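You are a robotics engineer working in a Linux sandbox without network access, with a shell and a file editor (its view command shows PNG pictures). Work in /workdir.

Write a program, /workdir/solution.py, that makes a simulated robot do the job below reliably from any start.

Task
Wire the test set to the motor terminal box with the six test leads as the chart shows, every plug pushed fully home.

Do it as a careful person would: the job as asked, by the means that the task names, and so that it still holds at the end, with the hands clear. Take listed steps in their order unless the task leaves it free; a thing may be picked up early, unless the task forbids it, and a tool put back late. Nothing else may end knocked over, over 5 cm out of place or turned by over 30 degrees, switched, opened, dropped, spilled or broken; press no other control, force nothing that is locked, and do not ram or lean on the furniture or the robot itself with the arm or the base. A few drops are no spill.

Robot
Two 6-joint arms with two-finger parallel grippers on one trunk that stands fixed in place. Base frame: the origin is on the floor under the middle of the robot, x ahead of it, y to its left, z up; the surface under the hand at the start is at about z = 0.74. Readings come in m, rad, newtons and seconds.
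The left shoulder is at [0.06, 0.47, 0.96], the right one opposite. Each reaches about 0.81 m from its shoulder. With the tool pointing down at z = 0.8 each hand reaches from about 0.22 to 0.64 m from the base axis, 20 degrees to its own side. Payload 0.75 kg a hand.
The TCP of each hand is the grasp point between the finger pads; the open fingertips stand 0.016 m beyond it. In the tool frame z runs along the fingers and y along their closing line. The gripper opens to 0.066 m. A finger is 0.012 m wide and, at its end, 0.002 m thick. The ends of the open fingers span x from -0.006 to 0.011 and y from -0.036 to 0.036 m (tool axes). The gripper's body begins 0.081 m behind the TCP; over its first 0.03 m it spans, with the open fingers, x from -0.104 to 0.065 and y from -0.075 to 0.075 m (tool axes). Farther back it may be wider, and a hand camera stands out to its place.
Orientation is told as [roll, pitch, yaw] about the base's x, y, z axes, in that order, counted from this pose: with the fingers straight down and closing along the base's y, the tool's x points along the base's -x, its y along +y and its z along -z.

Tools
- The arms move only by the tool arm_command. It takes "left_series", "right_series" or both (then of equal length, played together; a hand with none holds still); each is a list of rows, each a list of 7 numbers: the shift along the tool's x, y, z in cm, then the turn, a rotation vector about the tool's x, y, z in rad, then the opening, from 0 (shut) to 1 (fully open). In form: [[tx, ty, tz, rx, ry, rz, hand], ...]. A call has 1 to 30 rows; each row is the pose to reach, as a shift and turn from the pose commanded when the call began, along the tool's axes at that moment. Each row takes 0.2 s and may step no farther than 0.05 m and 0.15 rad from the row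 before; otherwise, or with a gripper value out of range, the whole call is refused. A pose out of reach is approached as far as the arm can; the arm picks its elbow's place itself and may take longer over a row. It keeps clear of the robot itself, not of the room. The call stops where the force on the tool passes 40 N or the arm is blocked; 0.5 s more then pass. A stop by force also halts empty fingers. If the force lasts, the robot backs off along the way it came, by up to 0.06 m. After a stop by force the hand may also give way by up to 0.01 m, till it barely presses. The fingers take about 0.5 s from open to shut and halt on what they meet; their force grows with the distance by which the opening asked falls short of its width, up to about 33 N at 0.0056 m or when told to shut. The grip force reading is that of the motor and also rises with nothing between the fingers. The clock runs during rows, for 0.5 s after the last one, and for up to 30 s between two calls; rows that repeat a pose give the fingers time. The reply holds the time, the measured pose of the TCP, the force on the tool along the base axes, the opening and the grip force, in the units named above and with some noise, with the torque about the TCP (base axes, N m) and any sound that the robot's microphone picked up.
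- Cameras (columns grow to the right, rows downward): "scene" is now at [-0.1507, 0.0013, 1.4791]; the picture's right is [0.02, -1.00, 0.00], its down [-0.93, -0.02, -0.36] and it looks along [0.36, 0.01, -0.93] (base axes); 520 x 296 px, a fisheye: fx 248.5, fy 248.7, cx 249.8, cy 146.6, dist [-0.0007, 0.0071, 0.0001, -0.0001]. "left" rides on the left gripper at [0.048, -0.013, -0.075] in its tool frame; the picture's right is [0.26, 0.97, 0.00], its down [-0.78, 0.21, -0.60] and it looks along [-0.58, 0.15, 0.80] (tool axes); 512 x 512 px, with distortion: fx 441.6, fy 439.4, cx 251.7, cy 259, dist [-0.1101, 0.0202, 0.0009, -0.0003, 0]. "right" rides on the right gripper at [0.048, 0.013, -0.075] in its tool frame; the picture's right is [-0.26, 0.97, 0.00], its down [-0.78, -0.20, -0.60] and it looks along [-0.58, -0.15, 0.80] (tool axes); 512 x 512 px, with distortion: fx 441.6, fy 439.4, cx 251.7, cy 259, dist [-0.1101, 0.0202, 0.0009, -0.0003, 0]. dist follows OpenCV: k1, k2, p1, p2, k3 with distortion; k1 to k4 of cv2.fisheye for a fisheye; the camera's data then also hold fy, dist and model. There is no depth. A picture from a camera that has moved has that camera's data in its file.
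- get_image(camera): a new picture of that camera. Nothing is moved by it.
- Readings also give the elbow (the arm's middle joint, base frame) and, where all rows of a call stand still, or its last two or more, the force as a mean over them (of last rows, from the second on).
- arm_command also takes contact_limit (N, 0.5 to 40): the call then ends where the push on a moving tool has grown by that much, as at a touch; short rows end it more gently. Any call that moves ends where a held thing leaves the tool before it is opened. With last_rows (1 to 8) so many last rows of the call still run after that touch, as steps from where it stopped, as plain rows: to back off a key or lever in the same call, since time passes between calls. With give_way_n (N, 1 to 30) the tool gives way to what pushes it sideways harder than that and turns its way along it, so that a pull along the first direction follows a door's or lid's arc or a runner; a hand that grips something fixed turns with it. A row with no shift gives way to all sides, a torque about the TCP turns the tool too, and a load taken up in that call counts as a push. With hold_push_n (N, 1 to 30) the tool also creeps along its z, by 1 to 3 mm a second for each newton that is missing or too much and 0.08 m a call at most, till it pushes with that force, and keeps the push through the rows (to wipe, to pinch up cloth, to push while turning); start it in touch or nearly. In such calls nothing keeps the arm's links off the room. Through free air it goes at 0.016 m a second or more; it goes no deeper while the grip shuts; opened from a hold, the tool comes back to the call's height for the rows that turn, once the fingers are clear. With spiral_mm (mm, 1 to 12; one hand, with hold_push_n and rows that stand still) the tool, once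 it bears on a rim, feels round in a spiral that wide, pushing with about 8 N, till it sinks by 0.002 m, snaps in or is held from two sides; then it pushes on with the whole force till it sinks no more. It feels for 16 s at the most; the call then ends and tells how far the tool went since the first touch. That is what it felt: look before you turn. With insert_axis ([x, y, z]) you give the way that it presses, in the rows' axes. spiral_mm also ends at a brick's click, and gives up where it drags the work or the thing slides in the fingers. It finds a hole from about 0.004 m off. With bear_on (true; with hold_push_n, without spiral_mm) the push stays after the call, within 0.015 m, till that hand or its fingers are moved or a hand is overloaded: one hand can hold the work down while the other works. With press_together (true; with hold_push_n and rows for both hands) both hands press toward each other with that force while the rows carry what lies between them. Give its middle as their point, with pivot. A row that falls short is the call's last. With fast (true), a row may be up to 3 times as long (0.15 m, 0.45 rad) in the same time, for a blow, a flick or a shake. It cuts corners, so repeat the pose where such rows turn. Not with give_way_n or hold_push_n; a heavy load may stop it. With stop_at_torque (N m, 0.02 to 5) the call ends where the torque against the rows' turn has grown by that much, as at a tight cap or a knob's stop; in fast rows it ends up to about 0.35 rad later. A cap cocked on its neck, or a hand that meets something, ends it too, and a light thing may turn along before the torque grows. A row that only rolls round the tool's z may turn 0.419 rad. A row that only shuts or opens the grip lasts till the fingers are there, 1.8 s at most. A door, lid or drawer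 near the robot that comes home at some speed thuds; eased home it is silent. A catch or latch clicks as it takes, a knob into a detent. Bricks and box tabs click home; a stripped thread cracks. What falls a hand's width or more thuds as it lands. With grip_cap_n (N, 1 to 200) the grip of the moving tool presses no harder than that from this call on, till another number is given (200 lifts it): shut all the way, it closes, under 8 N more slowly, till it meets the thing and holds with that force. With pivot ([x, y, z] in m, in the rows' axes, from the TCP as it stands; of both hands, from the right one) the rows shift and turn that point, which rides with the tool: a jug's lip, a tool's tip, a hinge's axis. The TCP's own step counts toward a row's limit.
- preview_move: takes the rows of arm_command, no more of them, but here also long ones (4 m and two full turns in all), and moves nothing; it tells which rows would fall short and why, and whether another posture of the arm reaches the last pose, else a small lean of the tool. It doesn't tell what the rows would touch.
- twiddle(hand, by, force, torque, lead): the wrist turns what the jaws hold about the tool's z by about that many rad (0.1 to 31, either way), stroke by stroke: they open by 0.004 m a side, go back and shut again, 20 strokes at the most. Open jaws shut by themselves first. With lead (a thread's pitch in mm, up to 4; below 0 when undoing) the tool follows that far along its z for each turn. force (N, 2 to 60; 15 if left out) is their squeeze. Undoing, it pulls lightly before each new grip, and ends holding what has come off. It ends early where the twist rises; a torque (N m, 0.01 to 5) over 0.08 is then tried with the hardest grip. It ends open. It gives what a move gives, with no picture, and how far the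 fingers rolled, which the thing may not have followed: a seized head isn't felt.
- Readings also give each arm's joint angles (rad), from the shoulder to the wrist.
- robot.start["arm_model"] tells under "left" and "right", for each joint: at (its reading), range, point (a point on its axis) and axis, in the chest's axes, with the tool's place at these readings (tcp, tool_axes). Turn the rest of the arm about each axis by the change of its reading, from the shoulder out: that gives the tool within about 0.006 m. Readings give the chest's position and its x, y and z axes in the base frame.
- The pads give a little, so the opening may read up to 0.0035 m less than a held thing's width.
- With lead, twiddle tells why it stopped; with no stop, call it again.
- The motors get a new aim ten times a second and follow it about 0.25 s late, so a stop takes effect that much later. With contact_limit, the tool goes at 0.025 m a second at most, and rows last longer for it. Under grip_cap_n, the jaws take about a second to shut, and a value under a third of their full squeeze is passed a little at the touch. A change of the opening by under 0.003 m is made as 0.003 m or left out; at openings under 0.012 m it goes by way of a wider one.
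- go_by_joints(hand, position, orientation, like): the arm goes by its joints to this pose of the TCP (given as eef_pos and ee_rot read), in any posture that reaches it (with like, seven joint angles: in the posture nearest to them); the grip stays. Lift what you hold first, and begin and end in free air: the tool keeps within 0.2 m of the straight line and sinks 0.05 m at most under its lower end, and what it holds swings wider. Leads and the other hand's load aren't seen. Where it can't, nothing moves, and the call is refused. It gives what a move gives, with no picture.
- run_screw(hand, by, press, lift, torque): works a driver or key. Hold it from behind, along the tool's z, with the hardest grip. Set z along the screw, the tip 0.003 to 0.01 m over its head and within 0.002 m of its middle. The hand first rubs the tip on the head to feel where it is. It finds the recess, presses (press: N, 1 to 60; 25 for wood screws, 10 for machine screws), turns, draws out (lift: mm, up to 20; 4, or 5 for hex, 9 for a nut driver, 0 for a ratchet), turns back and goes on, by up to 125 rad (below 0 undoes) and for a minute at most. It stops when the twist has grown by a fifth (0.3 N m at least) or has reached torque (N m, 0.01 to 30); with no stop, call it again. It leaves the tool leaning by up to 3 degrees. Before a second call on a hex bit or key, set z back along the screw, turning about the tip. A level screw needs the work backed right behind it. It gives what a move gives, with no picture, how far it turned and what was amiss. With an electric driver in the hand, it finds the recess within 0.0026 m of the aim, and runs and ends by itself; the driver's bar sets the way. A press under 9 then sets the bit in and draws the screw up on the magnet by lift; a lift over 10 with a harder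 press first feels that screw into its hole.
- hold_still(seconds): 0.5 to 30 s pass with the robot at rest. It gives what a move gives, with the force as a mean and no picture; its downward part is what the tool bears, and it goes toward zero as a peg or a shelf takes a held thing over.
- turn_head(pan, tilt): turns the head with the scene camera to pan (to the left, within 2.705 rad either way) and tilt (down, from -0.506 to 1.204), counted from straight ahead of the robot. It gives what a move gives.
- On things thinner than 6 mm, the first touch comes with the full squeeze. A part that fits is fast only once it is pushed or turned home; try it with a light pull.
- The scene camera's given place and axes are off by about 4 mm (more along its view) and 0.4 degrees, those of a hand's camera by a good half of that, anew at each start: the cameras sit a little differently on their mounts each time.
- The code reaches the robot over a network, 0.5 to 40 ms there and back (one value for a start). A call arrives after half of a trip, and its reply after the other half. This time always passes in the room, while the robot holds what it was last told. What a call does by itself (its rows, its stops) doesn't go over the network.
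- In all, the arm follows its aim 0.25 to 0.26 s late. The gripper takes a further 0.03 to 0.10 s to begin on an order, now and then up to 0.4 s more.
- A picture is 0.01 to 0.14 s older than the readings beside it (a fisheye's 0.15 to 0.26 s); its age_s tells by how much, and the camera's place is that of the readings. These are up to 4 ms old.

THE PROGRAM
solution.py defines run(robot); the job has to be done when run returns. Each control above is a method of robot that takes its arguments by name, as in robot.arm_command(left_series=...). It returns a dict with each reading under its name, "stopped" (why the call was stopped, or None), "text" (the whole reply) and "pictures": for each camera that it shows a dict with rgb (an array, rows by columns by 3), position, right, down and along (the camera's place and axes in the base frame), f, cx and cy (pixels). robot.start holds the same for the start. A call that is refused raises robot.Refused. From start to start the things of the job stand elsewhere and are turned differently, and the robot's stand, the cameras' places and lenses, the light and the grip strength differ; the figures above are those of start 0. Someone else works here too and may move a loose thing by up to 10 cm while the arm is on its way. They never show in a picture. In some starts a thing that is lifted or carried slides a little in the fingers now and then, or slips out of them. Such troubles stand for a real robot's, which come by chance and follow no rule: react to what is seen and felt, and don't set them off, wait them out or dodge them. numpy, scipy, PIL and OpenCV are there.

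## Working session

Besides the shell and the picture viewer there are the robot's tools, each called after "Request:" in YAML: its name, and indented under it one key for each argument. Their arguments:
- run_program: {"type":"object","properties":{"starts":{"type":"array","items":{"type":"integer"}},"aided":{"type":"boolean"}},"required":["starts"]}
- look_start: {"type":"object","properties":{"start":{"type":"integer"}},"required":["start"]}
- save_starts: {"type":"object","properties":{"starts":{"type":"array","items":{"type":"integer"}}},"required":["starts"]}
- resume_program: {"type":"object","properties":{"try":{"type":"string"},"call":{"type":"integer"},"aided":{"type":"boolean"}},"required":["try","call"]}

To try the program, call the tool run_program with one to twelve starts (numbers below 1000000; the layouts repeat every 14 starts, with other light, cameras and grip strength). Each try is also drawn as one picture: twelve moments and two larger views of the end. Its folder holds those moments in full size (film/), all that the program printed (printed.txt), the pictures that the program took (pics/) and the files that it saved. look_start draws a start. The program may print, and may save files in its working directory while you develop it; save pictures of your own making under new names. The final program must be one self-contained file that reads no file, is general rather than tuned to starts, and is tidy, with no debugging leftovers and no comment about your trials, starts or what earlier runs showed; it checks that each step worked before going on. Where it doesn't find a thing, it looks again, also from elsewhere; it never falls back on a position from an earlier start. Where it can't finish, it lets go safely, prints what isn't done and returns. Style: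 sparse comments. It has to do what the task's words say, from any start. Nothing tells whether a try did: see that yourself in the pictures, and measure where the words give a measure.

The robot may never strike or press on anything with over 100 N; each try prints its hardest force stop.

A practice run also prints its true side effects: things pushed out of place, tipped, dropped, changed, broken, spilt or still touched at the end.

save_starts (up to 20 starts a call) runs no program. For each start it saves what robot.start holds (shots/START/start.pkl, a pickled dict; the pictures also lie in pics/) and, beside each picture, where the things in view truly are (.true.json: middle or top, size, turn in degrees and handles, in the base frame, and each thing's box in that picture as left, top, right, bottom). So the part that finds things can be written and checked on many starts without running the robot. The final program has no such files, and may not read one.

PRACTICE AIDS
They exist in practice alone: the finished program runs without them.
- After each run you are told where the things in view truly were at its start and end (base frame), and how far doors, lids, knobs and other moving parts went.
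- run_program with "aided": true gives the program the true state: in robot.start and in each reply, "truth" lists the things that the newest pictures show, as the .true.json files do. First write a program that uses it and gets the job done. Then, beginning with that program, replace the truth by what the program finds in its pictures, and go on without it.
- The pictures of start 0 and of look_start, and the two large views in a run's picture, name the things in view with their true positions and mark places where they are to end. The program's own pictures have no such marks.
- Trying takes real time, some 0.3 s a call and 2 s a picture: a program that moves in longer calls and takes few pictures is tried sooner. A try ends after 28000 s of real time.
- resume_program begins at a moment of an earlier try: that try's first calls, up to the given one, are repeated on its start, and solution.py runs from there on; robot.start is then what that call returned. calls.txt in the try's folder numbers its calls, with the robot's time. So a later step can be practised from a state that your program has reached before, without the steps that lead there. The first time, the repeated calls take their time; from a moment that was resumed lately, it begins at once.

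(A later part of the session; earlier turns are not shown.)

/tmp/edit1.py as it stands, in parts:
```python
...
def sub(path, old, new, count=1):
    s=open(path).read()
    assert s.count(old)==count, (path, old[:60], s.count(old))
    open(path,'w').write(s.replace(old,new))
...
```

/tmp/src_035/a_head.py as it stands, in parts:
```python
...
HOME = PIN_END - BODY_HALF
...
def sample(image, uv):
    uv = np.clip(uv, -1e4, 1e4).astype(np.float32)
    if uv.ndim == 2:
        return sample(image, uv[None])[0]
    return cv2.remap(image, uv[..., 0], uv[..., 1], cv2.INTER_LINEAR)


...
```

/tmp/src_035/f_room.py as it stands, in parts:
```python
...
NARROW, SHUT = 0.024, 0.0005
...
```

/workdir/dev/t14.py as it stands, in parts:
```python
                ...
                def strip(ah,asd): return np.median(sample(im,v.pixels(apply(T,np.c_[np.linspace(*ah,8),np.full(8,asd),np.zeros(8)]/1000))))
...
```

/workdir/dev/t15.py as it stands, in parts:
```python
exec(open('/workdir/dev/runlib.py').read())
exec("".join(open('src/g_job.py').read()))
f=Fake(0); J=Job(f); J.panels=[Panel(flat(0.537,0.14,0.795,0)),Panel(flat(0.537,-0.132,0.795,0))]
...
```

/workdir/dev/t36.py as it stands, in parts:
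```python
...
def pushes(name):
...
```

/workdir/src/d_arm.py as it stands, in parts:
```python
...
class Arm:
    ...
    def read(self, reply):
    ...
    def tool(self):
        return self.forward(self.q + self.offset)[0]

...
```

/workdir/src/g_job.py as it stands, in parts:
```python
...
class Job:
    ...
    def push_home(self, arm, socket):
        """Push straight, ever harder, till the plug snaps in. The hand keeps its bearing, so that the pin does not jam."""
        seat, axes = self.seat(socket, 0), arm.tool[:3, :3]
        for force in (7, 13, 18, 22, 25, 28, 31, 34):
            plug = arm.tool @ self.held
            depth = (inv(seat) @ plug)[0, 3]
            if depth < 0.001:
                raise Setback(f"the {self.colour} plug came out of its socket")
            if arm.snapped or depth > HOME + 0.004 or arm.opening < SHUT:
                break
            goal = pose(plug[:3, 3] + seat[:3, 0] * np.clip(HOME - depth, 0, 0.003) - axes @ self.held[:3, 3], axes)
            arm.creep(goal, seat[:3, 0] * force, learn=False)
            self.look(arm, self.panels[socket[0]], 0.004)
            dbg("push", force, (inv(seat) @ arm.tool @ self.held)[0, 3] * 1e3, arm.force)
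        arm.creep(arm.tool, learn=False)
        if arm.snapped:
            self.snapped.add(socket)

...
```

```bash
cd /workdir && python dev/ov.py 036 2>&1 | cut -c1-220 | tail -70; for d in runs/036_*; do echo $d $(wc -c < $d/printed.txt) $(grep -c '!!' $d/log.txt) $(grep '== home' $d/log.txt | tr '\n' ' '); done
```

```text
340 : BLAl =17.0 BLAr =17.4 yelR YELr =18.0 YELl =17.2 c17.1 REDl =17.5 REDl =16.7 c17. greR GREr =17.7 GREl =17.3 c17. whiL whiL whiL whiL WHIl =17.0 whiL WHIr =17.9 c17.1 c17. bluL BLUl =17.1 BLUl =17.3 c17.1 c17.1 c17

410 : BLAl =16.7 BLAr =17.5 yelR YELr =18.0 YELl =16.6 REDl =16.4 REDl =17.3 c16.8 greR GREr =16.7 GREl =17.5 c17.1 whiL whiL whiL whiL <730 another cable came up with white plug> whiL <768 left hand met something> WHIl 

420 : redL yelR BLAl =16.2 BLAr =16.5 whiL whiL REDl =17.4 redL REDr =17.0 c17.2 whiL [497 PULL yel] yelR YELr =17.5 YELl =17.3 c17. whiL WHIl =15.4 STOP@795 STOP@797 =16.7 WHIr =17.6 c17.1 c17. greR greR GREr =16.2 GREl

421 : whiL blaR REDl =17.3 redL redL REDr =17.2 c17.3 yelR BLAl =16.7 BLAr =17.1 c17.3 yelR YELr =17.4 YELl =17.0 whiL WHIl =16.9 WHIr =17.1 c17.2 greR greR greR greR GREr =17.6 GREl =17.3 c17.2 bluL bluL bluL BLUl =16.8

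422 : whiL whiL REDl =16.9 redL REDr =17.5 c16.1/16.2/16.2 yelR BLAr =16.4 BLAr =17.3 c16.1/16.1/16.2 yelR YELr =17.5 YELl =18.0 c16.1/16.1/16.2 whiL WHIl =17.3 WHIr =16.6 c16.1/16.1/16.2 bluL bluL bluL bluL BLUl =17.0 B

423 : yelR BLAr =17.2 BLAr =17.6 REDl =17.2 redL REDr =17.3 c17.3 whiL WHIl =16.6 WHIr =17.4 c17.3 c16.5 yelR YELr =18.7 YELl ~15.7 =17.3 c17.1 c16.5 bluL bluL BLUl =18.1 BLUr =16.4 c17.1 c16.1/16.2/16.4 greR greR greR G

425 : whiL blaR REDl =16.4 REDr =17.0 c16.5 yelR yelR BLAr =17.1 BLAr =17.5 c16.5 whiL WHIl =15.9 WHIr <544 white plug sits askew in fingers> WHIr =17.2 c16.7 c17.1 yelR <646 another cable came up with yellow plug> yelR 

426 : redL BLAl =16.9 BLAr =17.4 REDl =17.5 redL REDr =17.4 c17.3 whiL yelR YELr =18.0 YELl =17.8 c17.3 greR whiL WHIl =16.6 WHIr =16.4 c17.3 c16.1/16.2/16.2 greR greR GREr =17.8 GREl =17.3 c17.3 c16.2/16.2/16.3 bluL BLU

427 : whiL REDl =16.6 REDr =17.6 yelR BLAr =15.8 BLAr =16.3 c17. whiL whiL WHIl =16.9 WHIr =17.3 c17. c16.7 yelR YELr =17.7 YELl =17.0 c16.9 c16.8 bluL bluL bluL bluL BLUl =17.0 BLUr =16.3 c16.9 c16.7 greR greR greR greR

428 : blaR REDl =17.6 REDr =17.7 c17.3 WHIl =16.7 WHIr ~15.7 =19.7 c17.4 c16.3 BLAr =17.4 BLAr =17.8 c17.4 c16.4 yelR YELr =17.4 YELl =17.2 c16.5 bluL BLUl =17.4 BLUr ~14.0 =18.8 c17.2 c16.3 greR greR greR GREl =17.1 GRE

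438 : BLAl =16.6 BLAr =17.2 yelR YELr =17.6 YELl =17.6 c17.4 REDl =16.1 REDl =17.4 c17.1 c17.2 greR GREr =17.6 GREl =17.4 c17. c17.3 whiL whiL whiL [714 PULL whi] <728 fingers did not close on white plug alone> WHIl =16.

452 : yelR BLAl =16.8 BLAr =17.5 yelL YELr =17.8 YELl =17.6 c17.2 REDl =17.5 REDl ~15.1 =16.9 c17.2 c17.2 greR GREr =16.3 GREl =16.6 c17.2 c17.2 whiL whiL whiL whiL WHIl =16.0 whiL WHIr =16.7 c17.2 c17.1 bluL bluL BLUl =

runs/036_start340 0 0 [1094] == home 12
runs/036_start410 0 5 [1409] == home 10 [1504] == home 12
runs/036_start420 0 0 [1385] == home 12
runs/036_start421 0 0 [1340] == home 12
runs/036_start422 0 0 [1321] == home 12
runs/036_start423 0 0 [1173] == home 12
runs/036_start425 0 2 [1163] == home 12
runs/036_start426 0 0 [1187] == home 12
runs/036_start427 0 0 [1313] == home 12
runs/036_start428 0 0 [1077] == home 12
runs/036_start438 0 1 [1073] == home 12
runs/036_start452 0 0 [1198] == home 12
```

View /workdir/runs/036_start410/film.png

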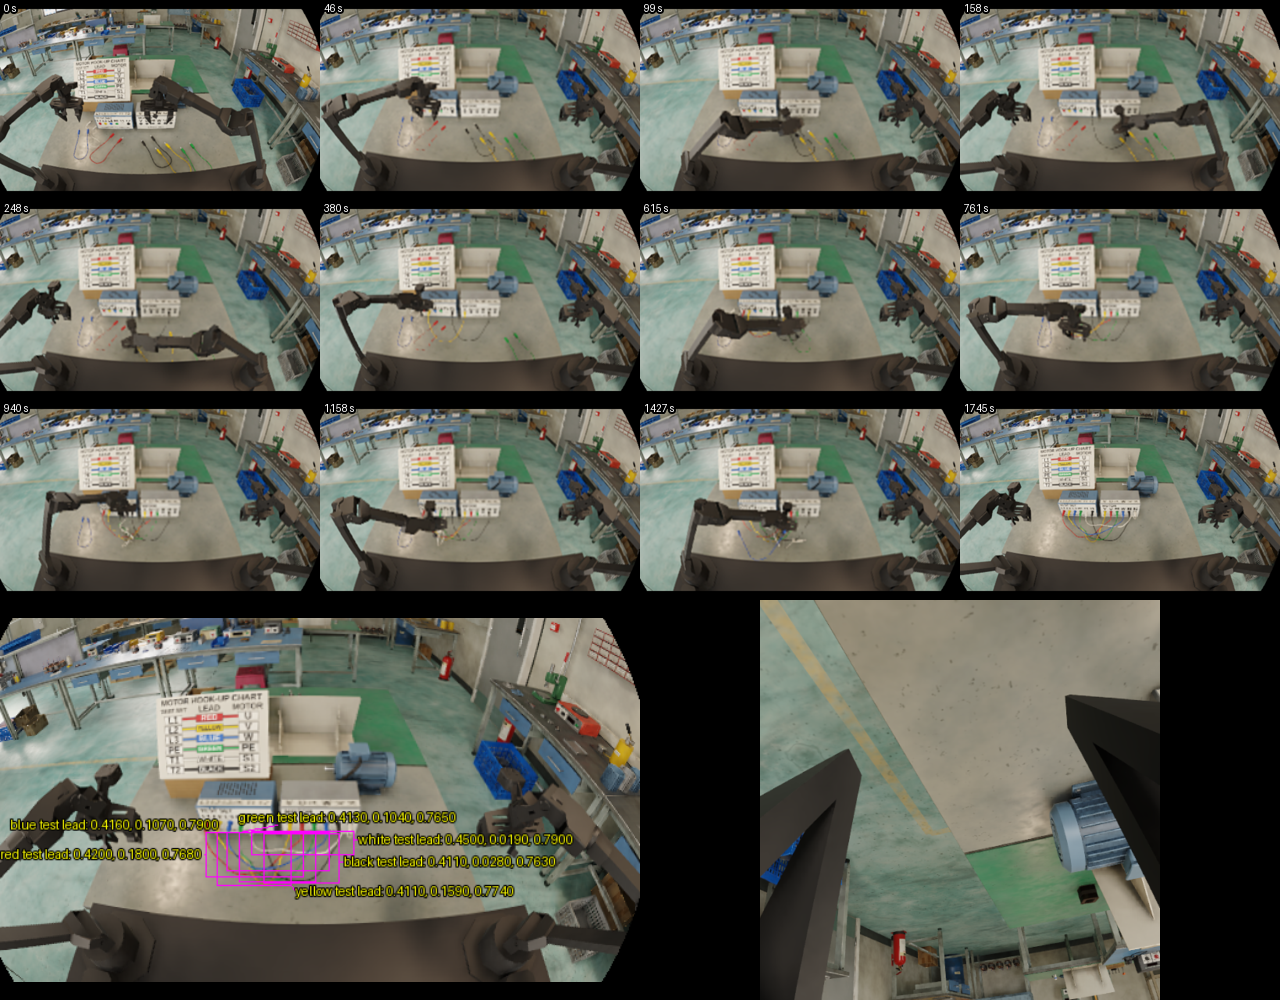

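```bash
cd /workdir && grep -n "^\[79[0-9]\]\|^\[78[5-9]\]\|^\[80[0-5]\]" runs/036_start420/log.txt | grep -v "track\|stride" | cut -c1-330; echo; grep "==\|!!" runs/036_start410/log.txt | cut -c1-160 | sed -n 28,110p
```

```text
1830:[785]   mv left [492.2  77.4 806.7] q [0.88, 0.8, 1.29, -0.61, 0.79, 1.22] lag [34.3 18.  22. ] F [-17.8   7.6   2.5] op 0.0008 
1831:[785] creep [-0.5  2.  -2.3 -4.5 -1.1  9.3] [-0.6 -0.5  0.8 -2.  -0.9  0.5]
1833:[786] push 13 16.2 [-17.8   7.6   2.5]
1834:[787]   mv left [493.6  77.  807.6] q [0.88, 0.8, 1.29, -0.61, 0.8, 1.23] lag [42.3 26.4 25.2] F [-21.    7.5   2.1] op 0.0008 
1835:[787] creep [ 0.1  1.5 -1.1 -5.8 -0.8  3.4] [ 0.3 -3.   7.4 -1.7 -2.7  1.2]
1837:[788] push 18 17.28 [-21.    7.5   2.1]
1838:[789]   mv left [493.5  76.5 808.1] q [0.88, 0.8, 1.28, -0.61, 0.8, 1.21] lag [50.4 32.9 30.9] F [-25.9   8.    0.2] op 0.0008 
1839:[789] creep [ 0.5  0.7 -1.3 -1.1  2.2 -2.1] [ 0.1 -4.   7.9 -4.2 -3.3 10.1]
1841:[790] push 22 17.4 [-25.9   8.    0.2]
1842:[791]   mv left [493.7  77.2 808.2] q [0.88, 0.8, 1.28, -0.61, 0.8, 1.22] lag [54.4 37.6 38.6] F [-19.6  -0.8  -2.7] op 0.0008 
1843:[791] creep [ 1.  -0.5  2.8 -6.2 -3.1 11.2] [ 1.2 -3.3  6.  -4.3 -4.2  5.5]
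1845:[792] push 25 17.41 [-19.6  -0.8  -2.7]
1846:[793]   mv left [493.7  77.2 808.4] q [0.88, 0.8, 1.28, -0.61, 0.8, 1.22] lag [61.  43.5 44.5] F [-21.6  -1.9  -4.3] op 0.0008 
1847:[793] creep [ 0.9 -1.2  4.6 -7.3 -4.9  6.8] [ 0.6 -4.5  9.  -5.2 -7.1  4. ]
1849:[794] push 28 17.42 [-21.6  -1.9  -4.3]
1850:[795]   mv left [492.6  78.1 807.7] q [0.88, 0.8, 1.29, -0.61, 0.81, 1.22] lag [68.9 50.2 47.6] F [-17.6 -10.4  -4.4] op 0.0008 stopped in row 4 (left hand): the arm was blocked (hand on something outside); the commanded pose is now the measured one stops so far: 1 stopped in row 4 (left hand): the arm was blocked (hand on 
1851:[795] creep [ 0.2 -2.1  6.  -6.1 -6.9  3.4] [ -0.1  -4.7   7.7  -7.9 -11.1   3. ]
1853:[796] push 31 16.48 [-17.6 -10.4  -4.4]
1854:[797]   mv left [492.7  77.4 807.4] q [0.88, 0.79, 1.3, -0.62, 0.79, 1.23] lag [74.2 56.9 49.2] F [-27.6  -0.4  -4. ] op 0.0008 stopped in row 6 (left hand): the arm was blocked (hand on something outside); the commanded pose is now the measured one stops so far: 2 stopped in row 6 (left hand): the arm was blocked (hand on 
1855:[797] creep [  0.2  -1.7   6.7 -10.4  -9.3   5.8] [-0.7 -1.6  1.4  2.2  0.1  4.1]
1857:[798] push 34 16.49 [-27.6  -0.4  -4. ]
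1858:[799]   mv left [492.7  76.5 808.2] q [0.88, 0.8, 1.29, -0.62, 0.8, 1.22] lag [ 4.5 -4.3 16.7] F [-3.4  2.8 -0.1] op 0.0008  stops so far: 2
1859:[799] creep [0. 0. 0. 0. 0. 0.] [ 0.  -2.   6.3 -3.2 -2.4  3.5]
1860:[800]   mv left [494.1  75.7 809.9] q [0.88, 0.8, 1.28, -0.62, 0.8, 1.22] lag [ 3.1 -3.5 15. ] F [-3.6  3.9  0.5] op 0.0238  stops so far: 2
1862:[801] seat [ -0.3   0.2   0.1 -77.8  -1.7   1.3] [0.8 0.  1. ] [1. 0. 1.]
1863:[801] == seated white (0, 4) True 0.01671
1864:[802]   mv left [470.5  76.8 851.8] q [0.91, 0.67, 1.36, -0.6, 0.85, 1.22] lag [-0.5 -6.1 22.8] F [ 6.6 -8.3 -3.4] op 0.0238  stops so far: 2
1866:[803]   mv left [457.5  76.7 873.9] q [0.93, 0.61, 1.39, -0.59, 0.89, 1.21] lag [ 0.5 -4.8 22.3] F [ 6.5 -8.7 -2.2] op 0.0238  stops so far: 2
1868:[804]   mv left [457.5  77.1 873.8] q [0.93, 0.61, 1.39, -0.6, 0.89, 1.21] lag [ 2.9 -4.2 17.4] F [-0.2  1.  -0.4] op 0.0238  stops so far: 2
1870:[805]   mv left [294.  -10.2 886.4] q [1.13, 0.72, 1.06, -0.05, 1.37, 0.87] lag [-1.4 -5.1 10.1] F [-4.1  9.4 -0.3] op 0.066  stops so far: 2

[768] !! setback the left hand met something
[782] == direct white left [0.3727 0.2626] 126 (0, 4)
[838] == seated white (0, 4) True 0.01579
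[913] == lay white left [0.4337 0.1756] 0 to [ 0.35  -0.035] -40 0.3618
[931] !! setback the left hand met something
[946] == lay white left [0.4623 0.1978] -1 to [ 0.35  -0.035] -40 0.3554
[961] !! setback another cable came up with the white plug
[969] == lay white left [0.4327 0.2232] 0 to [ 0.35  -0.035] -40 0.3638
[995] !! setback the left hand met something
[1015] == lay white left [0.4283 0.1632] 8 to [ 0.35  -0.035] -40 0.3639
[1055] == check yellow (1, 0) [17.2]
[1059] == lay blue left [0.502 0.492] 9 to [0.41  0.522] 0 0.1514
[1093] == lay blue left [0.496  0.4483] 22 to [0.35   0.2653] 20 0.6461
[1133] == lay blue left [0.42   0.5203] 31 to [0.39   0.3508] 20 0.127
[1168] == lay blue left [0.3547 0.2679] -7 to [0.41   0.0499] -20 0.6532
[1208] == direct blue left [0.4007 0.3479] 30 (0, 2)
[1256] == seated blue (0, 2) True 0.01665
[1261] == direct blue left [0.4113 0.0465] -22 (1, 3)
[1325] == seated blue (1, 3) False 0.01618
[1344] == seated blue (1, 3) True 0.01703
[1349] == check red (0, 0) [16.5]
[1355] == check yellow (0, 1) [15.6 15.7 15.8]
[1357] == check blue (0, 2) [16.6]
[1359] == check green (0, 3) [17.]
[1365] == check white (0, 4) [15.  15.3 15.2]
[1392] == seated white (0, 4) True 0.01672
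[1397] == check black (0, 5) [17.]
[1399] == check yellow (1, 0) [17.2]
[1401] == check red (1, 1) [16.7]
[1403] == check green (1, 2) [17.1]
[1407] == check blue (1, 3) [17.2]
[1409] == check black (1, 4) [17.5]
[1409] == home 10
[1415] == check red (0, 0) [16.6]
[1419] == direct white right [ 0.3551 -0.0358] -79 (1, 5)
[1465] == seated white (1, 5) True 0.01602
[1472] == check red (0, 0) [16.6]
[1478] == check yellow (0, 1) [15.6 15.7 15.8]
[1480] == check blue (0, 2) [16.6]
[1482] == check green (0, 3) [17.]
[1484] == check white (0, 4) [16.5]
[1486] == check black (0, 5) [17.1]
[1488] == check yellow (1, 0) [17.2]
[1490] == check red (1, 1) [16.6]
[1492] == check green (1, 2) [17.]
[1496] == check blue (1, 3) [17.4]
[1498] == check black (1, 4) [17.3]
[1504] == check white (1, 5) [16.2 16.4 15.9]
[1504] == home 12
[1507] == time 3585 {'arm_command': 2901, 'turn_head': 1, 'get_image': 313}
```

```bash
cd /workdir && for s in 410 340 438 452; do echo $s; grep "== check yellow (0, 1)\|== seated yellow (0, 1)\|== check white (0, 4)\|== seated white (0, 4)\|white (1, 5)" runs/036_start$s/log.txt; done; grep -n "def seated_depth" -A42 src/e_plug.py; grep -n "HOME\b" src/a_head.py
```

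```text
410
[311] == seated yellow (0, 1) True 0.01656
[838] == seated white (0, 4) True 0.01579
[1355] == check yellow (0, 1) [15.6 15.7 15.8]
[1365] == check white (0, 4) [15.  15.3 15.2]
[1392] == seated white (0, 4) True 0.01672
[1465] == seated white (1, 5) True 0.01602
[1478] == check yellow (0, 1) [15.6 15.7 15.8]
[1484] == check white (0, 4) [16.5]
[1504] == check white (1, 5) [16.2 16.4 15.9]
340
[323] == seated yellow (0, 1) True 0.01725
[811] == seated white (0, 4) True 0.017
[904] == seated white (1, 5) True 0.01789
[1073] == check yellow (0, 1) [17.1]
[1079] == check white (0, 4) [16.8]
[1094] == check white (1, 5) [17.]
438
[313] == seated yellow (0, 1) True 0.01759
[785] == seated white (0, 4) True 0.01691
[881] == seated white (1, 5) True 0.01669
[1048] == check yellow (0, 1) [17.]
[1054] == check white (0, 4) [16.7]
[1073] == check white (1, 5) [16.8]
452
[345] == seated yellow (0, 1) True 0.01765
[869] == seated white (0, 4) True 0.01596
[960] == seated white (1, 5) True 0.01668
[1168] == check yellow (0, 1) [17.1]
[1178] == check white (0, 4) [15.7 16.  16. ]
[1198] == check white (1, 5) [17.1]
318:def seated_depth(view, colour, seat):
319-    """How deep the pin is in its socket, or None if no such plug shows there."""
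320-    prior, spread = inv(view.pose) @ seat, np.array([0.005, 0.0003, 0.0003, 0.3, 0.02, 0.02])
321-    T, hits, shown = best_fit((fit_plug(view, colour, rolled(prior, roll), spread, (0.003, 0.0015, 0.001, 0.0007), rolled(prior @ pose((-out, 0, 0)), roll), False)
322-                               for out in (0, 0.004, 0.008) for roll in (0, np.pi / 4)), 0.8)
323-    dbg("seat", gap(np.eye(4), inv(prior) @ T) * 1e3, hits, shown)
324-    dbg_data("fit", T=T, colour=colour, prior=prior, what="seat")
325-    return HOME + (inv(prior) @ T)[0, 3] if hits[0] > 0.4 and shown[0] > 0.5 else None
326-
327-
24:HOME = PIN_END - BODY_HALF
```

```bash
cd /workdir && cat > dev/t83.py <<'E'
import glob,re,numpy as np,collections
rows=[]
for d in sorted(glob.glob('/workdir/runs/03[0-6]_start*')):
    last={}; seat={}
    for l in open(d+'/log.txt'):
        m=re.match(r'\[(\d+)\] == check (\w+) \((\d), (\d)\) \[(.*)\]',l)
        if m and m[5].strip(): last[(m[2],int(m[3]),int(m[4]))]=np.median([float(x) for x in m[5].split()])
    for k,v in last.items(): rows.append((d.split('/')[-1],*k,v))
for c in ['red','yellow','blue','green','white','black']:
    for p in (0,1):
        v=np.array([r[4] for r in rows if r[1]==c and r[2]==p]); print(c,p,len(v),np.percentile(v,[0,2,10,50,90,100]).round(1))
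print([r for r in rows if r[4]<16.0])
E
python dev/t83.py
```

```text
red 0 83 [15.7 15.8 16.  17.  17.2 17.3]
red 1 83 [16.  16.2 16.6 17.3 17.6 17.8]
yellow 0 83 [15.7 15.9 16.1 17.  17.2 17.6]
yellow 1 83 [15.8 15.9 16.2 17.1 17.9 18.3]
blue 0 84 [15.9 15.9 16.1 17.1 17.2 17.3]
blue 1 84 [15.2 15.9 16.3 17.3 17.5 18.1]
green 0 84 [15.7 15.8 16.2 17.1 17.3 17.6]
green 1 84 [16.  16.  16.5 17.4 17.6 19.4]
white 0 84 [15.5 15.8 16.1 16.6 16.8 19.7]
white 1 82 [15.8 15.9 16.1 16.7 17.  17.6]
black 0 83 [16.2 16.3 16.4 17.2 17.4 17.5]
black 1 83 [15.9 16.1 16.4 17.4 17.6 17.8]
[('030_start209', 'yellow', 1, 0, np.float64(15.8)), ('030_start217', 'white', 1, 5, np.float64(15.9)), ('030_start55', 'blue', 0, 2, np.float64(15.9)), ('030_start55', 'blue', 1, 3, np.float64(15.9)), ('031_start200', 'red', 0, 0, np.float64(15.8)), ('031_start206', 'white', 1, 5, np.float64(15.9)), ('031_start217', 'white', 1, 5, np.float64(15.9)), ('031_start217', 'green', 0, 3, np.float64(15.9)), ('031_start217', 'blue', 1, 3, np.float64(15.9)), ('032_start267', 'blue', 0, 2, np.float64(15.9)), ('032_start270', 'red', 0, 0, np.float64(15.8)), ('032_start276', 'white', 0, 4, np.float64(15.5)), ('033_start200', 'yellow', 0, 1, np.float64(15.7)), ('033_start289', 'blue', 0, 2, np.float64(15.9)), ('033_start298', 'green', 0, 3, np.float64(15.7)), ('033_start298', 'blue', 1, 3, np.float64(15.2)), ('034_start344', 'green', 0, 3, np.float64(15.7)), ('034_start347', 'white', 1, 5, np.float64(15.8)), ('034_start349', 'red', 0, 0, np.float64(15.7)), ('034_start349', 'black', 1, 4, np.float64(15.9)), ('034_start382', 'red', 0, 0, np.float64(15.7)), ('035_start345', 'yellow', 1, 0, np.float64(15.9)), ('035_start348', 'white', 0, 4, np.float64(15.8)), ('035_start424', 'yellow', 1, 0, np.float64(15.8)), ('035_start424',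 'white', 0, 4, np.float64(15.8)), ('036_start410', 'yellow', 0, 1, np.float64(15.7)), ('036_start422', 'green', 0, 3, np.float64(15.9)), ('036_start425', 'white', 0, 4, np.float64(15.9))]
```

```bash
cd /workdir && cat >> dev/t83.py <<'E'
med={(c,p):np.median([r[4] for r in rows if r[1]==c and r[2]==p]) for c in ['red','yellow','blue','green','white','black'] for p in (0,1)}
dv=np.array([r[4]-med[(r[1],r[2])] for r in rows])
h,e=np.histogram(dv,np.arange(-2.1,1.2,0.15))
for a,b in zip(e,h): print('%.2f'%a,'#'*(b//3+(b>0)),b)
print('repushes')
for d in sorted(glob.glob('/workdir/runs/0[23]*_start*')):
    hist=collections.defaultdict(list)
    try: L=open(d+'/log.txt').readlines()
    except: continue
    for l in L:
        m=re.match(r'\[(\d+)\] == check (\w+) \((\d), (\d)\) \[(.*)\]',l)
        if m and m[5].strip(): hist[m[2],m[3],m[4]].append('c%.1f'%np.median([float(x) for x in m[5].split()]))
        m=re.match(r'\[(\d+)\] == seated (\w+) \((\d), (\d)\) (\w+) (\S+)',l)
        if m: hist[m[2],m[3],m[4]].append(('=' if m[5]=='True' else '~')+('%.1f'%(1e3*float(m[6])) if m[6]!='None' else 'N'))
    for k,h in hist.items():
        ks=[i for i,x in enumerate(h) if x[0]=='=']
        if ks and any(x[0] in '=~' for x in h[ks[0]+1:]): print(d.split('/')[-1],k,' '.join(h))
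E
python dev/t83.py | tail -n +14 | cut -c1-150
```

```text
-2.10  0
-1.95  0
-1.80  0
-1.65  0
-1.50 #### 9
-1.35 ###### 16
-1.20 ####### 20
-1.05 ############## 40
-0.90 ############ 34
-0.75 ################# 48
-0.60 ################ 45
-0.45 ############# 38
-0.30 ############################ 81
-0.15 ############################### 92
-0.00 ############################################################################################################################ 371
0.15 ############################################ 130
0.30 ############### 42
0.45 ##### 13
0.60 ### 6
0.75 ## 5
0.90 ## 5
repushes
028_start228 ('black', '0', '5') =15.4 =16.9 c17.2
029_start213 ('white', '0', '4') =15.3 =18.2 c20.2
029_start223 ('yellow', '0', '1') =18.5 c15.3 =18.2 c17.1
029_start223 ('white', '0', '4') =15.8 c15.4 =17.0 c16.4
030_start203 ('white', '0', '4') =15.5 =19.1 c16.5
030_start222 ('white', '0', '4') =15.7 c15.1 =16.9 c16.7
030_start223 ('white', '0', '4') =15.8 c15.5 =18.6 c16.4
030_start246 ('yellow', '0', '1') =15.5 =17.2 c17.1
030_start251 ('white', '1', '5') =15.4 =18.8 c16.6
031_start219 ('white', '0', '4') =15.1 =15.8 c16.7
032_start217 ('white', '0', '4') =16.5 c14.4 =17.7 c17.1
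032_start267 ('white', '0', '4') =16.2 c15.3 =11.0 =21.3 c16.5
032_start284 ('white', '0', '4') =15.5 c15.4 =17.2 c16.7
033_start200 ('blue', '1', '3') =15.4 =16.5 c17.0
033_start270 ('white', '1', '5') =15.2 =23.0 c17.0
033_start298 ('blue', '1', '3') ~14.4 ~13.8 ~13.3 ~14.5 c14.6 ~17.1 =16.6 c15.0 =16.5 c14.9 =16.2 c15.2 =16.7
034_start368 ('white', '0', '4') =15.1 =18.5 c16.5
035_start298 ('white', '0', '4') =15.4 =17.8 c17.3
036_start410 ('white', '0', '4') =15.8 c15.2 =16.7 c16.5
036_start420 ('white', '0', '4') =15.4 =16.7 c16.6
```

```bash
cd /workdir && cat > dev/t84.py <<'E'
import glob,re,numpy as np,collections
med={'red':(17.1,17.4),'yellow':(17.1,17.3),'blue':(17.1,17.3),'green':(17.1,17.4),'white':(16.65,16.8),'black':(17.2,17.45)}
out=[]
for d in sorted(glob.glob('/workdir/runs/03[3-6]_start*')):
    L=open(d+'/log.txt').readlines(); pushes=[]; rec={}; mv=[]
    for l in L:
        m=re.match(r'\[(\d+)\]   mv (\w+) \[(.*?)\].*op (\S+)(.*)',l)
        if m: mv.append((int(m[1]),float(m[3].split()[0]),float(m[4]),'snap' in m[5]))
        m=re.match(r'\[(\d+)\] push (\d+) (\S+)',l)
        if m:
            if m[2]=='7': pushes=[]
            pushes.append((int(m[2]),float(m[3]),mv[-1][3],mv[-1][2]))
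        m=re.match(r'\[(\d+)\] == seated (\w+) \((\d), (\d)\) (\w+) (\S+)',l)
        if m:
            k=(m[2],int(m[3]),int(m[4])); rec[k]=dict(p=list(pushes),n=1+rec.get(k,{}).get('n',0),x=[a[1] for a in mv[-3:]],seen=m[6],call=m[1])
        m=re.match(r'\[(\d+)\] == check (\w+) \((\d), (\d)\) \[(.*)\]',l)
        if m and m[5].strip():
            k=(m[2],int(m[3]),int(m[4]))
            if k in rec: rec[k].setdefault('c',[]).append(np.median([float(x) for x in m[5].split()])-med[k[0]][k[1]])
    for k,r in rec.items():
        if 'c' in r and r['p']: out.append((d.split('/')[-1],k,r))
one=[o for o in out if o[2]['n']==1]
print('by force')
for f in (7,13,18,22,25,28,31,34):
    v=np.array([o[2]['c'][-1] for o in one if o[2]['p'][-1][0]==f])
    if len(v): print(f,len(v),np.percentile(v,[5,25,50,75]).round(2),(v<-0.5).mean().round(2))
v=np.array([o[2]['c'][-1] for o in out if o[2]['n']>1]); print('repushed',len(v),np.percentile(v,[5,25,50,75]).round(2),(v<-0.5).mean().round(2))
print('drift first->last',np.percentile([o[2]['c'][-1]-o[2]['c'][0] for o in one if len(o[2]['c'])>1],[1,5,50,95,99]).round(2))
import random; random.seed(1)
for name,sel in (('short',[o for o in one if o[2]['c'][-1]<-0.8]),('good',[o for o in one if o[2]['c'][-1]>-0.2])):
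    print(name,len(sel))
    for o in random.sample(sel,22): print('  ',o[0],o[2]['call'],o[1],' '.join('%d:%.1f%s'%(f,x,'*'*s) for f,x,s,_ in o[2]['p']),'| x',np.diff(o[2]['x']).round(1),'c',np.round(o[2]['c'],1))
E
python dev/t84.py | cut -c1-190
```

```text
by force
13 9 [-1.22 -1.1  -0.85 -0.4 ] 0.67
18 226 [-1.1  -0.59 -0.1   0.05] 0.26
22 238 [-1.  -0.2  0.   0.1] 0.15
25 60 [-0.81 -0.2   0.    0.1 ] 0.1
28 6 [-1.03 -0.45 -0.15  0.  ] 0.17
31 4 [-0.79 -0.72 -0.35  0.  ] 0.5
34 3 [-1.4 -1.4 -1.4 -1.2] 1.0
repushed 21 [-0.7 -0.3 -0.1  0. ] 0.14
drift first->last [-0.4 -0.3 -0.1  0.1  0.4]
short 73
   034_start342 528 ('yellow', 0, 1) 7:6.3 13:11.4 18:16.0* | x [ 0.1 -0.6] c [-0.8]
   033_start286 505 ('yellow', 0, 1) 7:7.0 13:10.8 18:12.7 22:16.1* | x [0.2 0. ] c [-0.8]
   034_start349 953 ('white', 1, 5) 7:6.8 13:11.6 18:13.0 22:16.5* | x [-0.1 -0.6] c [-0.8]
   034_start340 1273 ('blue', 1, 3) 7:10.2 13:12.6 18:15.8* | x [-0.4 -0.2] c [-1.  -0.9 -0.8 -1. ]
   036_start422 1224 ('green', 1, 2) 7:8.1 13:12.2 18:15.8* | x [-0.2 -0.6] c [-1.4]
   035_start424 965 ('white', 0, 4) 7:9.2 13:11.9 18:15.4* | x [-0.5  0. ] c [-0.8]
   036_start421 612 ('yellow', 0, 1) 7:6.2 13:11.2 18:12.7 22:13.6 25:14.5 28:15.8 31:16.7* | x [ 0.  -0.4] c [-0.8]
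   035_start348 449 ('white', 0, 4) 7:10.6 13:15.5* | x [0.  0.5] c [-0.8]
   034_start349 168 ('black', 0, 5) 7:9.3 13:12.0 18:16.0* | x [-0.2 -0.1] c [-0.8]
   033_start298 396 ('yellow', 0, 1) 7:7.9 13:12.4 18:15.6* | x [ 0.4 -0.6] c [-1.1 -1.1 -1.1 -1.1]
   034_start349 725 ('green', 1, 2) 7:9.6 13:12.5 18:16.5* | x [-0.1 -0.9] c [-0.9]
   033_start200 265 ('yellow', 1, 0) 7:7.3 13:10.9 18:12.9 22:15.7* | x [0.4 1.1] c [-1.  -1.  -0.9 -1.  -1. ]
   036_start426 1055 ('blue', 0, 2) 7:9.2 13:12.5 18:15.7* | x [-0.2  0.4] c [-1.1]
   035_start424 130 ('black', 0, 5) 7:7.6 13:11.4 18:16.0* | x [-0.1  0.5] c [-1.]
   034_start347 966 ('white', 1, 5) 7:7.0 13:11.4 18:15.3* | x [ 0.  -0.7] c [-0.6 -1. ]
   034_start349 221 ('black', 1, 4) 7:8.5 13:11.9 18:15.8* | x [-0.1 -0.8] c [-1.5]
   034_start357 857 ('blue', 0, 2) 7:8.7 13:12.0 18:15.5* | x [-0.5 -0.1] c [-0.9]
   036_start423 894 ('blue', 1, 3) 7:7.0 13:10.7 18:12.6 22:14.2 25:16.9 28:17.3 31:20.2 34:24.9* | x [-0.1 -1.9] c [-1.]
   035_start348 907 ('blue', 1, 3) 7:8.5 13:12.2 18:15.9* | x [-0.1  1.2] c [-1.3]
   033_start200 152 ('black', 1, 4) 7:10.2 13:12.4 18:15.9* | x [-0.1 -0.8] c [-1.2]
   035_start339 769 ('yellow', 0, 1) 7:9.0 13:11.9 18:16.2* | x [0.  0.3] c [-0.8]
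   034_start349 313 ('red', 0, 0) 7:7.3 13:11.5 18:15.6* | x [ 0.4 -0.3] c [-1.4 -1.4 -1.4 -1.4]
good 359
   034_start346 367 ('red', 1, 1) 7:8.6 13:12.5 18:16.9* | x [0.1 0.1] c [-0.1]
   034_start342 1113 ('blue', 1, 3) 7:8.3 13:11.5 18:12.8 22:16.6* | x [-0.2  0.1] c [0.]
   036_start422 564 ('yellow', 0, 1) 7:6.7 13:10.3 18:12.4 22:16.4* | x [0.  0.4] c [0.1]
   033_start287 1249 ('green', 0, 3) 7:9.5 13:13.2 18:17.4* | x [-0.3  0.2] c [0.]
   034_start357 287 ('black', 0, 5) 7:6.1 13:11.0 18:12.4 22:15.1 25:17.2* | x [0.1 0.5] c [0.]
   033_start280 580 ('yellow', 1, 0) 7:8.5 13:11.7 18:12.9 22:13.4 25:17.5* | x [-0.8 -0.7] c [0.8]
   033_start270 1178 ('blue', 0, 2) 7:7.6 13:11.6 18:13.0 22:16.9* | x [0.2 0.1] c [-0.1]
   033_start280 219 ('black', 1, 4) 7:8.4 13:11.9 18:13.7 22:17.3* | x [ 0.2 -0.9] c [0.1]
   036_start427 695 ('yellow', 0, 1) 7:6.4 13:10.8 18:12.3 22:15.2 25:16.9* | x [-0.8 -0.5] c [-0.1]
   036_start340 1066 ('blue', 1, 3) 7:9.4 13:12.6 18:17.0* | x [-1.  -0.3] c [0.1]
   033_start200 902 ('white', 1, 5) 7:9.7 13:12.3 18:16.5* | x [-0.4  0.3] c [0.1]
   035_start298 1087 ('blue', 1, 3) 7:6.1 13:10.4 18:12.6 22:16.9* | x [ 0.1 -0.3] c [-0.1]
   036_start438 1040 ('blue', 1, 3) 7:9.9 13:12.4 18:16.8* | x [-0.2  0.4] c [0.2]
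   034_start342 178 ('black', 1, 4) 7:7.0 13:11.8 18:16.6* | x [-0.1  0.2] c [-0.1]
   035_start340 153 ('black', 1, 4) 7:7.2 13:11.7 18:13.3 22:17.4* | x [-0.2 -1.1] c [0.1]
   033_start280 351 ('red', 0, 0) 7:8.6 13:11.7 18:13.3 22:17.2* | x [0.2 0.2] c [0.3 0.2 0.1 0.2 0.1]
   036_start340 382 ('red', 1, 1) 7:7.9 13:11.6 18:15.3 22:17.3* | x [-0.8 -0.8] c [0.]
   034_start342 663 ('white', 0, 4) 7:6.4 13:10.6 18:13.4 22:16.3* | x [ 0.1 -0.4] c [-0.]
   035_start341 354 ('black', 0, 5) 7:10.9 13:15.4 18:17.4* | x [-0.8  0.1] c [0.]
   035_start396 896 ('white', 1, 5) 7:9.1 13:12.6 18:16.7* | x [0.  2.3] c [0.4]
   036_start420 353 ('red', 0, 0) 7:6.6 13:10.8 18:12.8 22:17.1* | x [ 0.3 -1.3] c [ 0.1 -0.1  0.   0.   0. ]
   034_start343 278 ('black', 0, 5) 7:9.3 13:14.6 18:17.1* | x [-0.2  0.1] c [0.]
```

```bash
cd /workdir && cp -r src /tmp/src_036 && cat > /tmp/e37.py <<'E'
exec(open('/tmp/edit1.py').read())
sub('src/g_job.py','''        """Push straight, ever harder, till the plug snaps in. The hand keeps its bearing, so that the pin does not jam."""
        seat, axes = self.seat(socket, 0), arm.tool[:3, :3]
''','''        """Push straight, ever harder, till the plug has snapped in and then once more. The hand keeps its bearing, so that the pin does not jam."""
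        seat, axes, done = self.seat(socket, 0), arm.tool[:3, :3], False
''')
sub('src/g_job.py','''            if arm.snapped or depth > HOME + 0.004 or arm.opening < SHUT:
                break
''','''            if done or depth > HOME + 0.004 or arm.opening < SHUT:
                break
            done = arm.snapped
''')
E
python /tmp/e37.py && python dev/build.py dev && timeout 550 python dev/dry.py 4 2>&1 | tail -2; grep -n "def push_home" -A22 src/g_job.py
```

```text
2065 lines
== direct blue right [ 0.33   -0.0065] -20 (1, 3)
== home 12
613:    def push_home(self, arm, socket):
614-        """Push straight, ever harder, till the plug has snapped in and then once more. The hand keeps its bearing, so that the pin does not jam."""
615-        seat, axes, done = self.seat(socket, 0), arm.tool[:3, :3], False
616-        for force in (7, 13, 18, 22, 25, 28, 31, 34):
617-            plug = arm.tool @ self.held
618-            depth = (inv(seat) @ plug)[0, 3]
619-            if depth < 0.001:
620-                raise Setback(f"the {self.colour} plug came out of its socket")
621-            if done or depth > HOME + 0.004 or arm.opening < SHUT:
622-                break
623-            done = arm.snapped
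624-            goal = pose(plug[:3, 3] + seat[:3, 0] * np.clip(HOME - depth, 0, 0.003) - axes @ self.held[:3, 3], axes)
625-            arm.creep(goal, seat[:3, 0] * force, learn=False)
626-            self.look(arm, self.panels[socket[0]], 0.004)
627-            dbg("push", force, (inv(seat) @ arm.tool @ self.held)[0, 3] * 1e3, arm.force)
628-        arm.creep(arm.tool, learn=False)
629-        if arm.snapped:
630-            self.snapped.add(socket)
631-
632-    def is_home(self, socket, depth):
633-        return socket in self.snapped and depth is not None and depth > HOME - SHORT
634-
635-    def comb(self, arm, socket, way):
```

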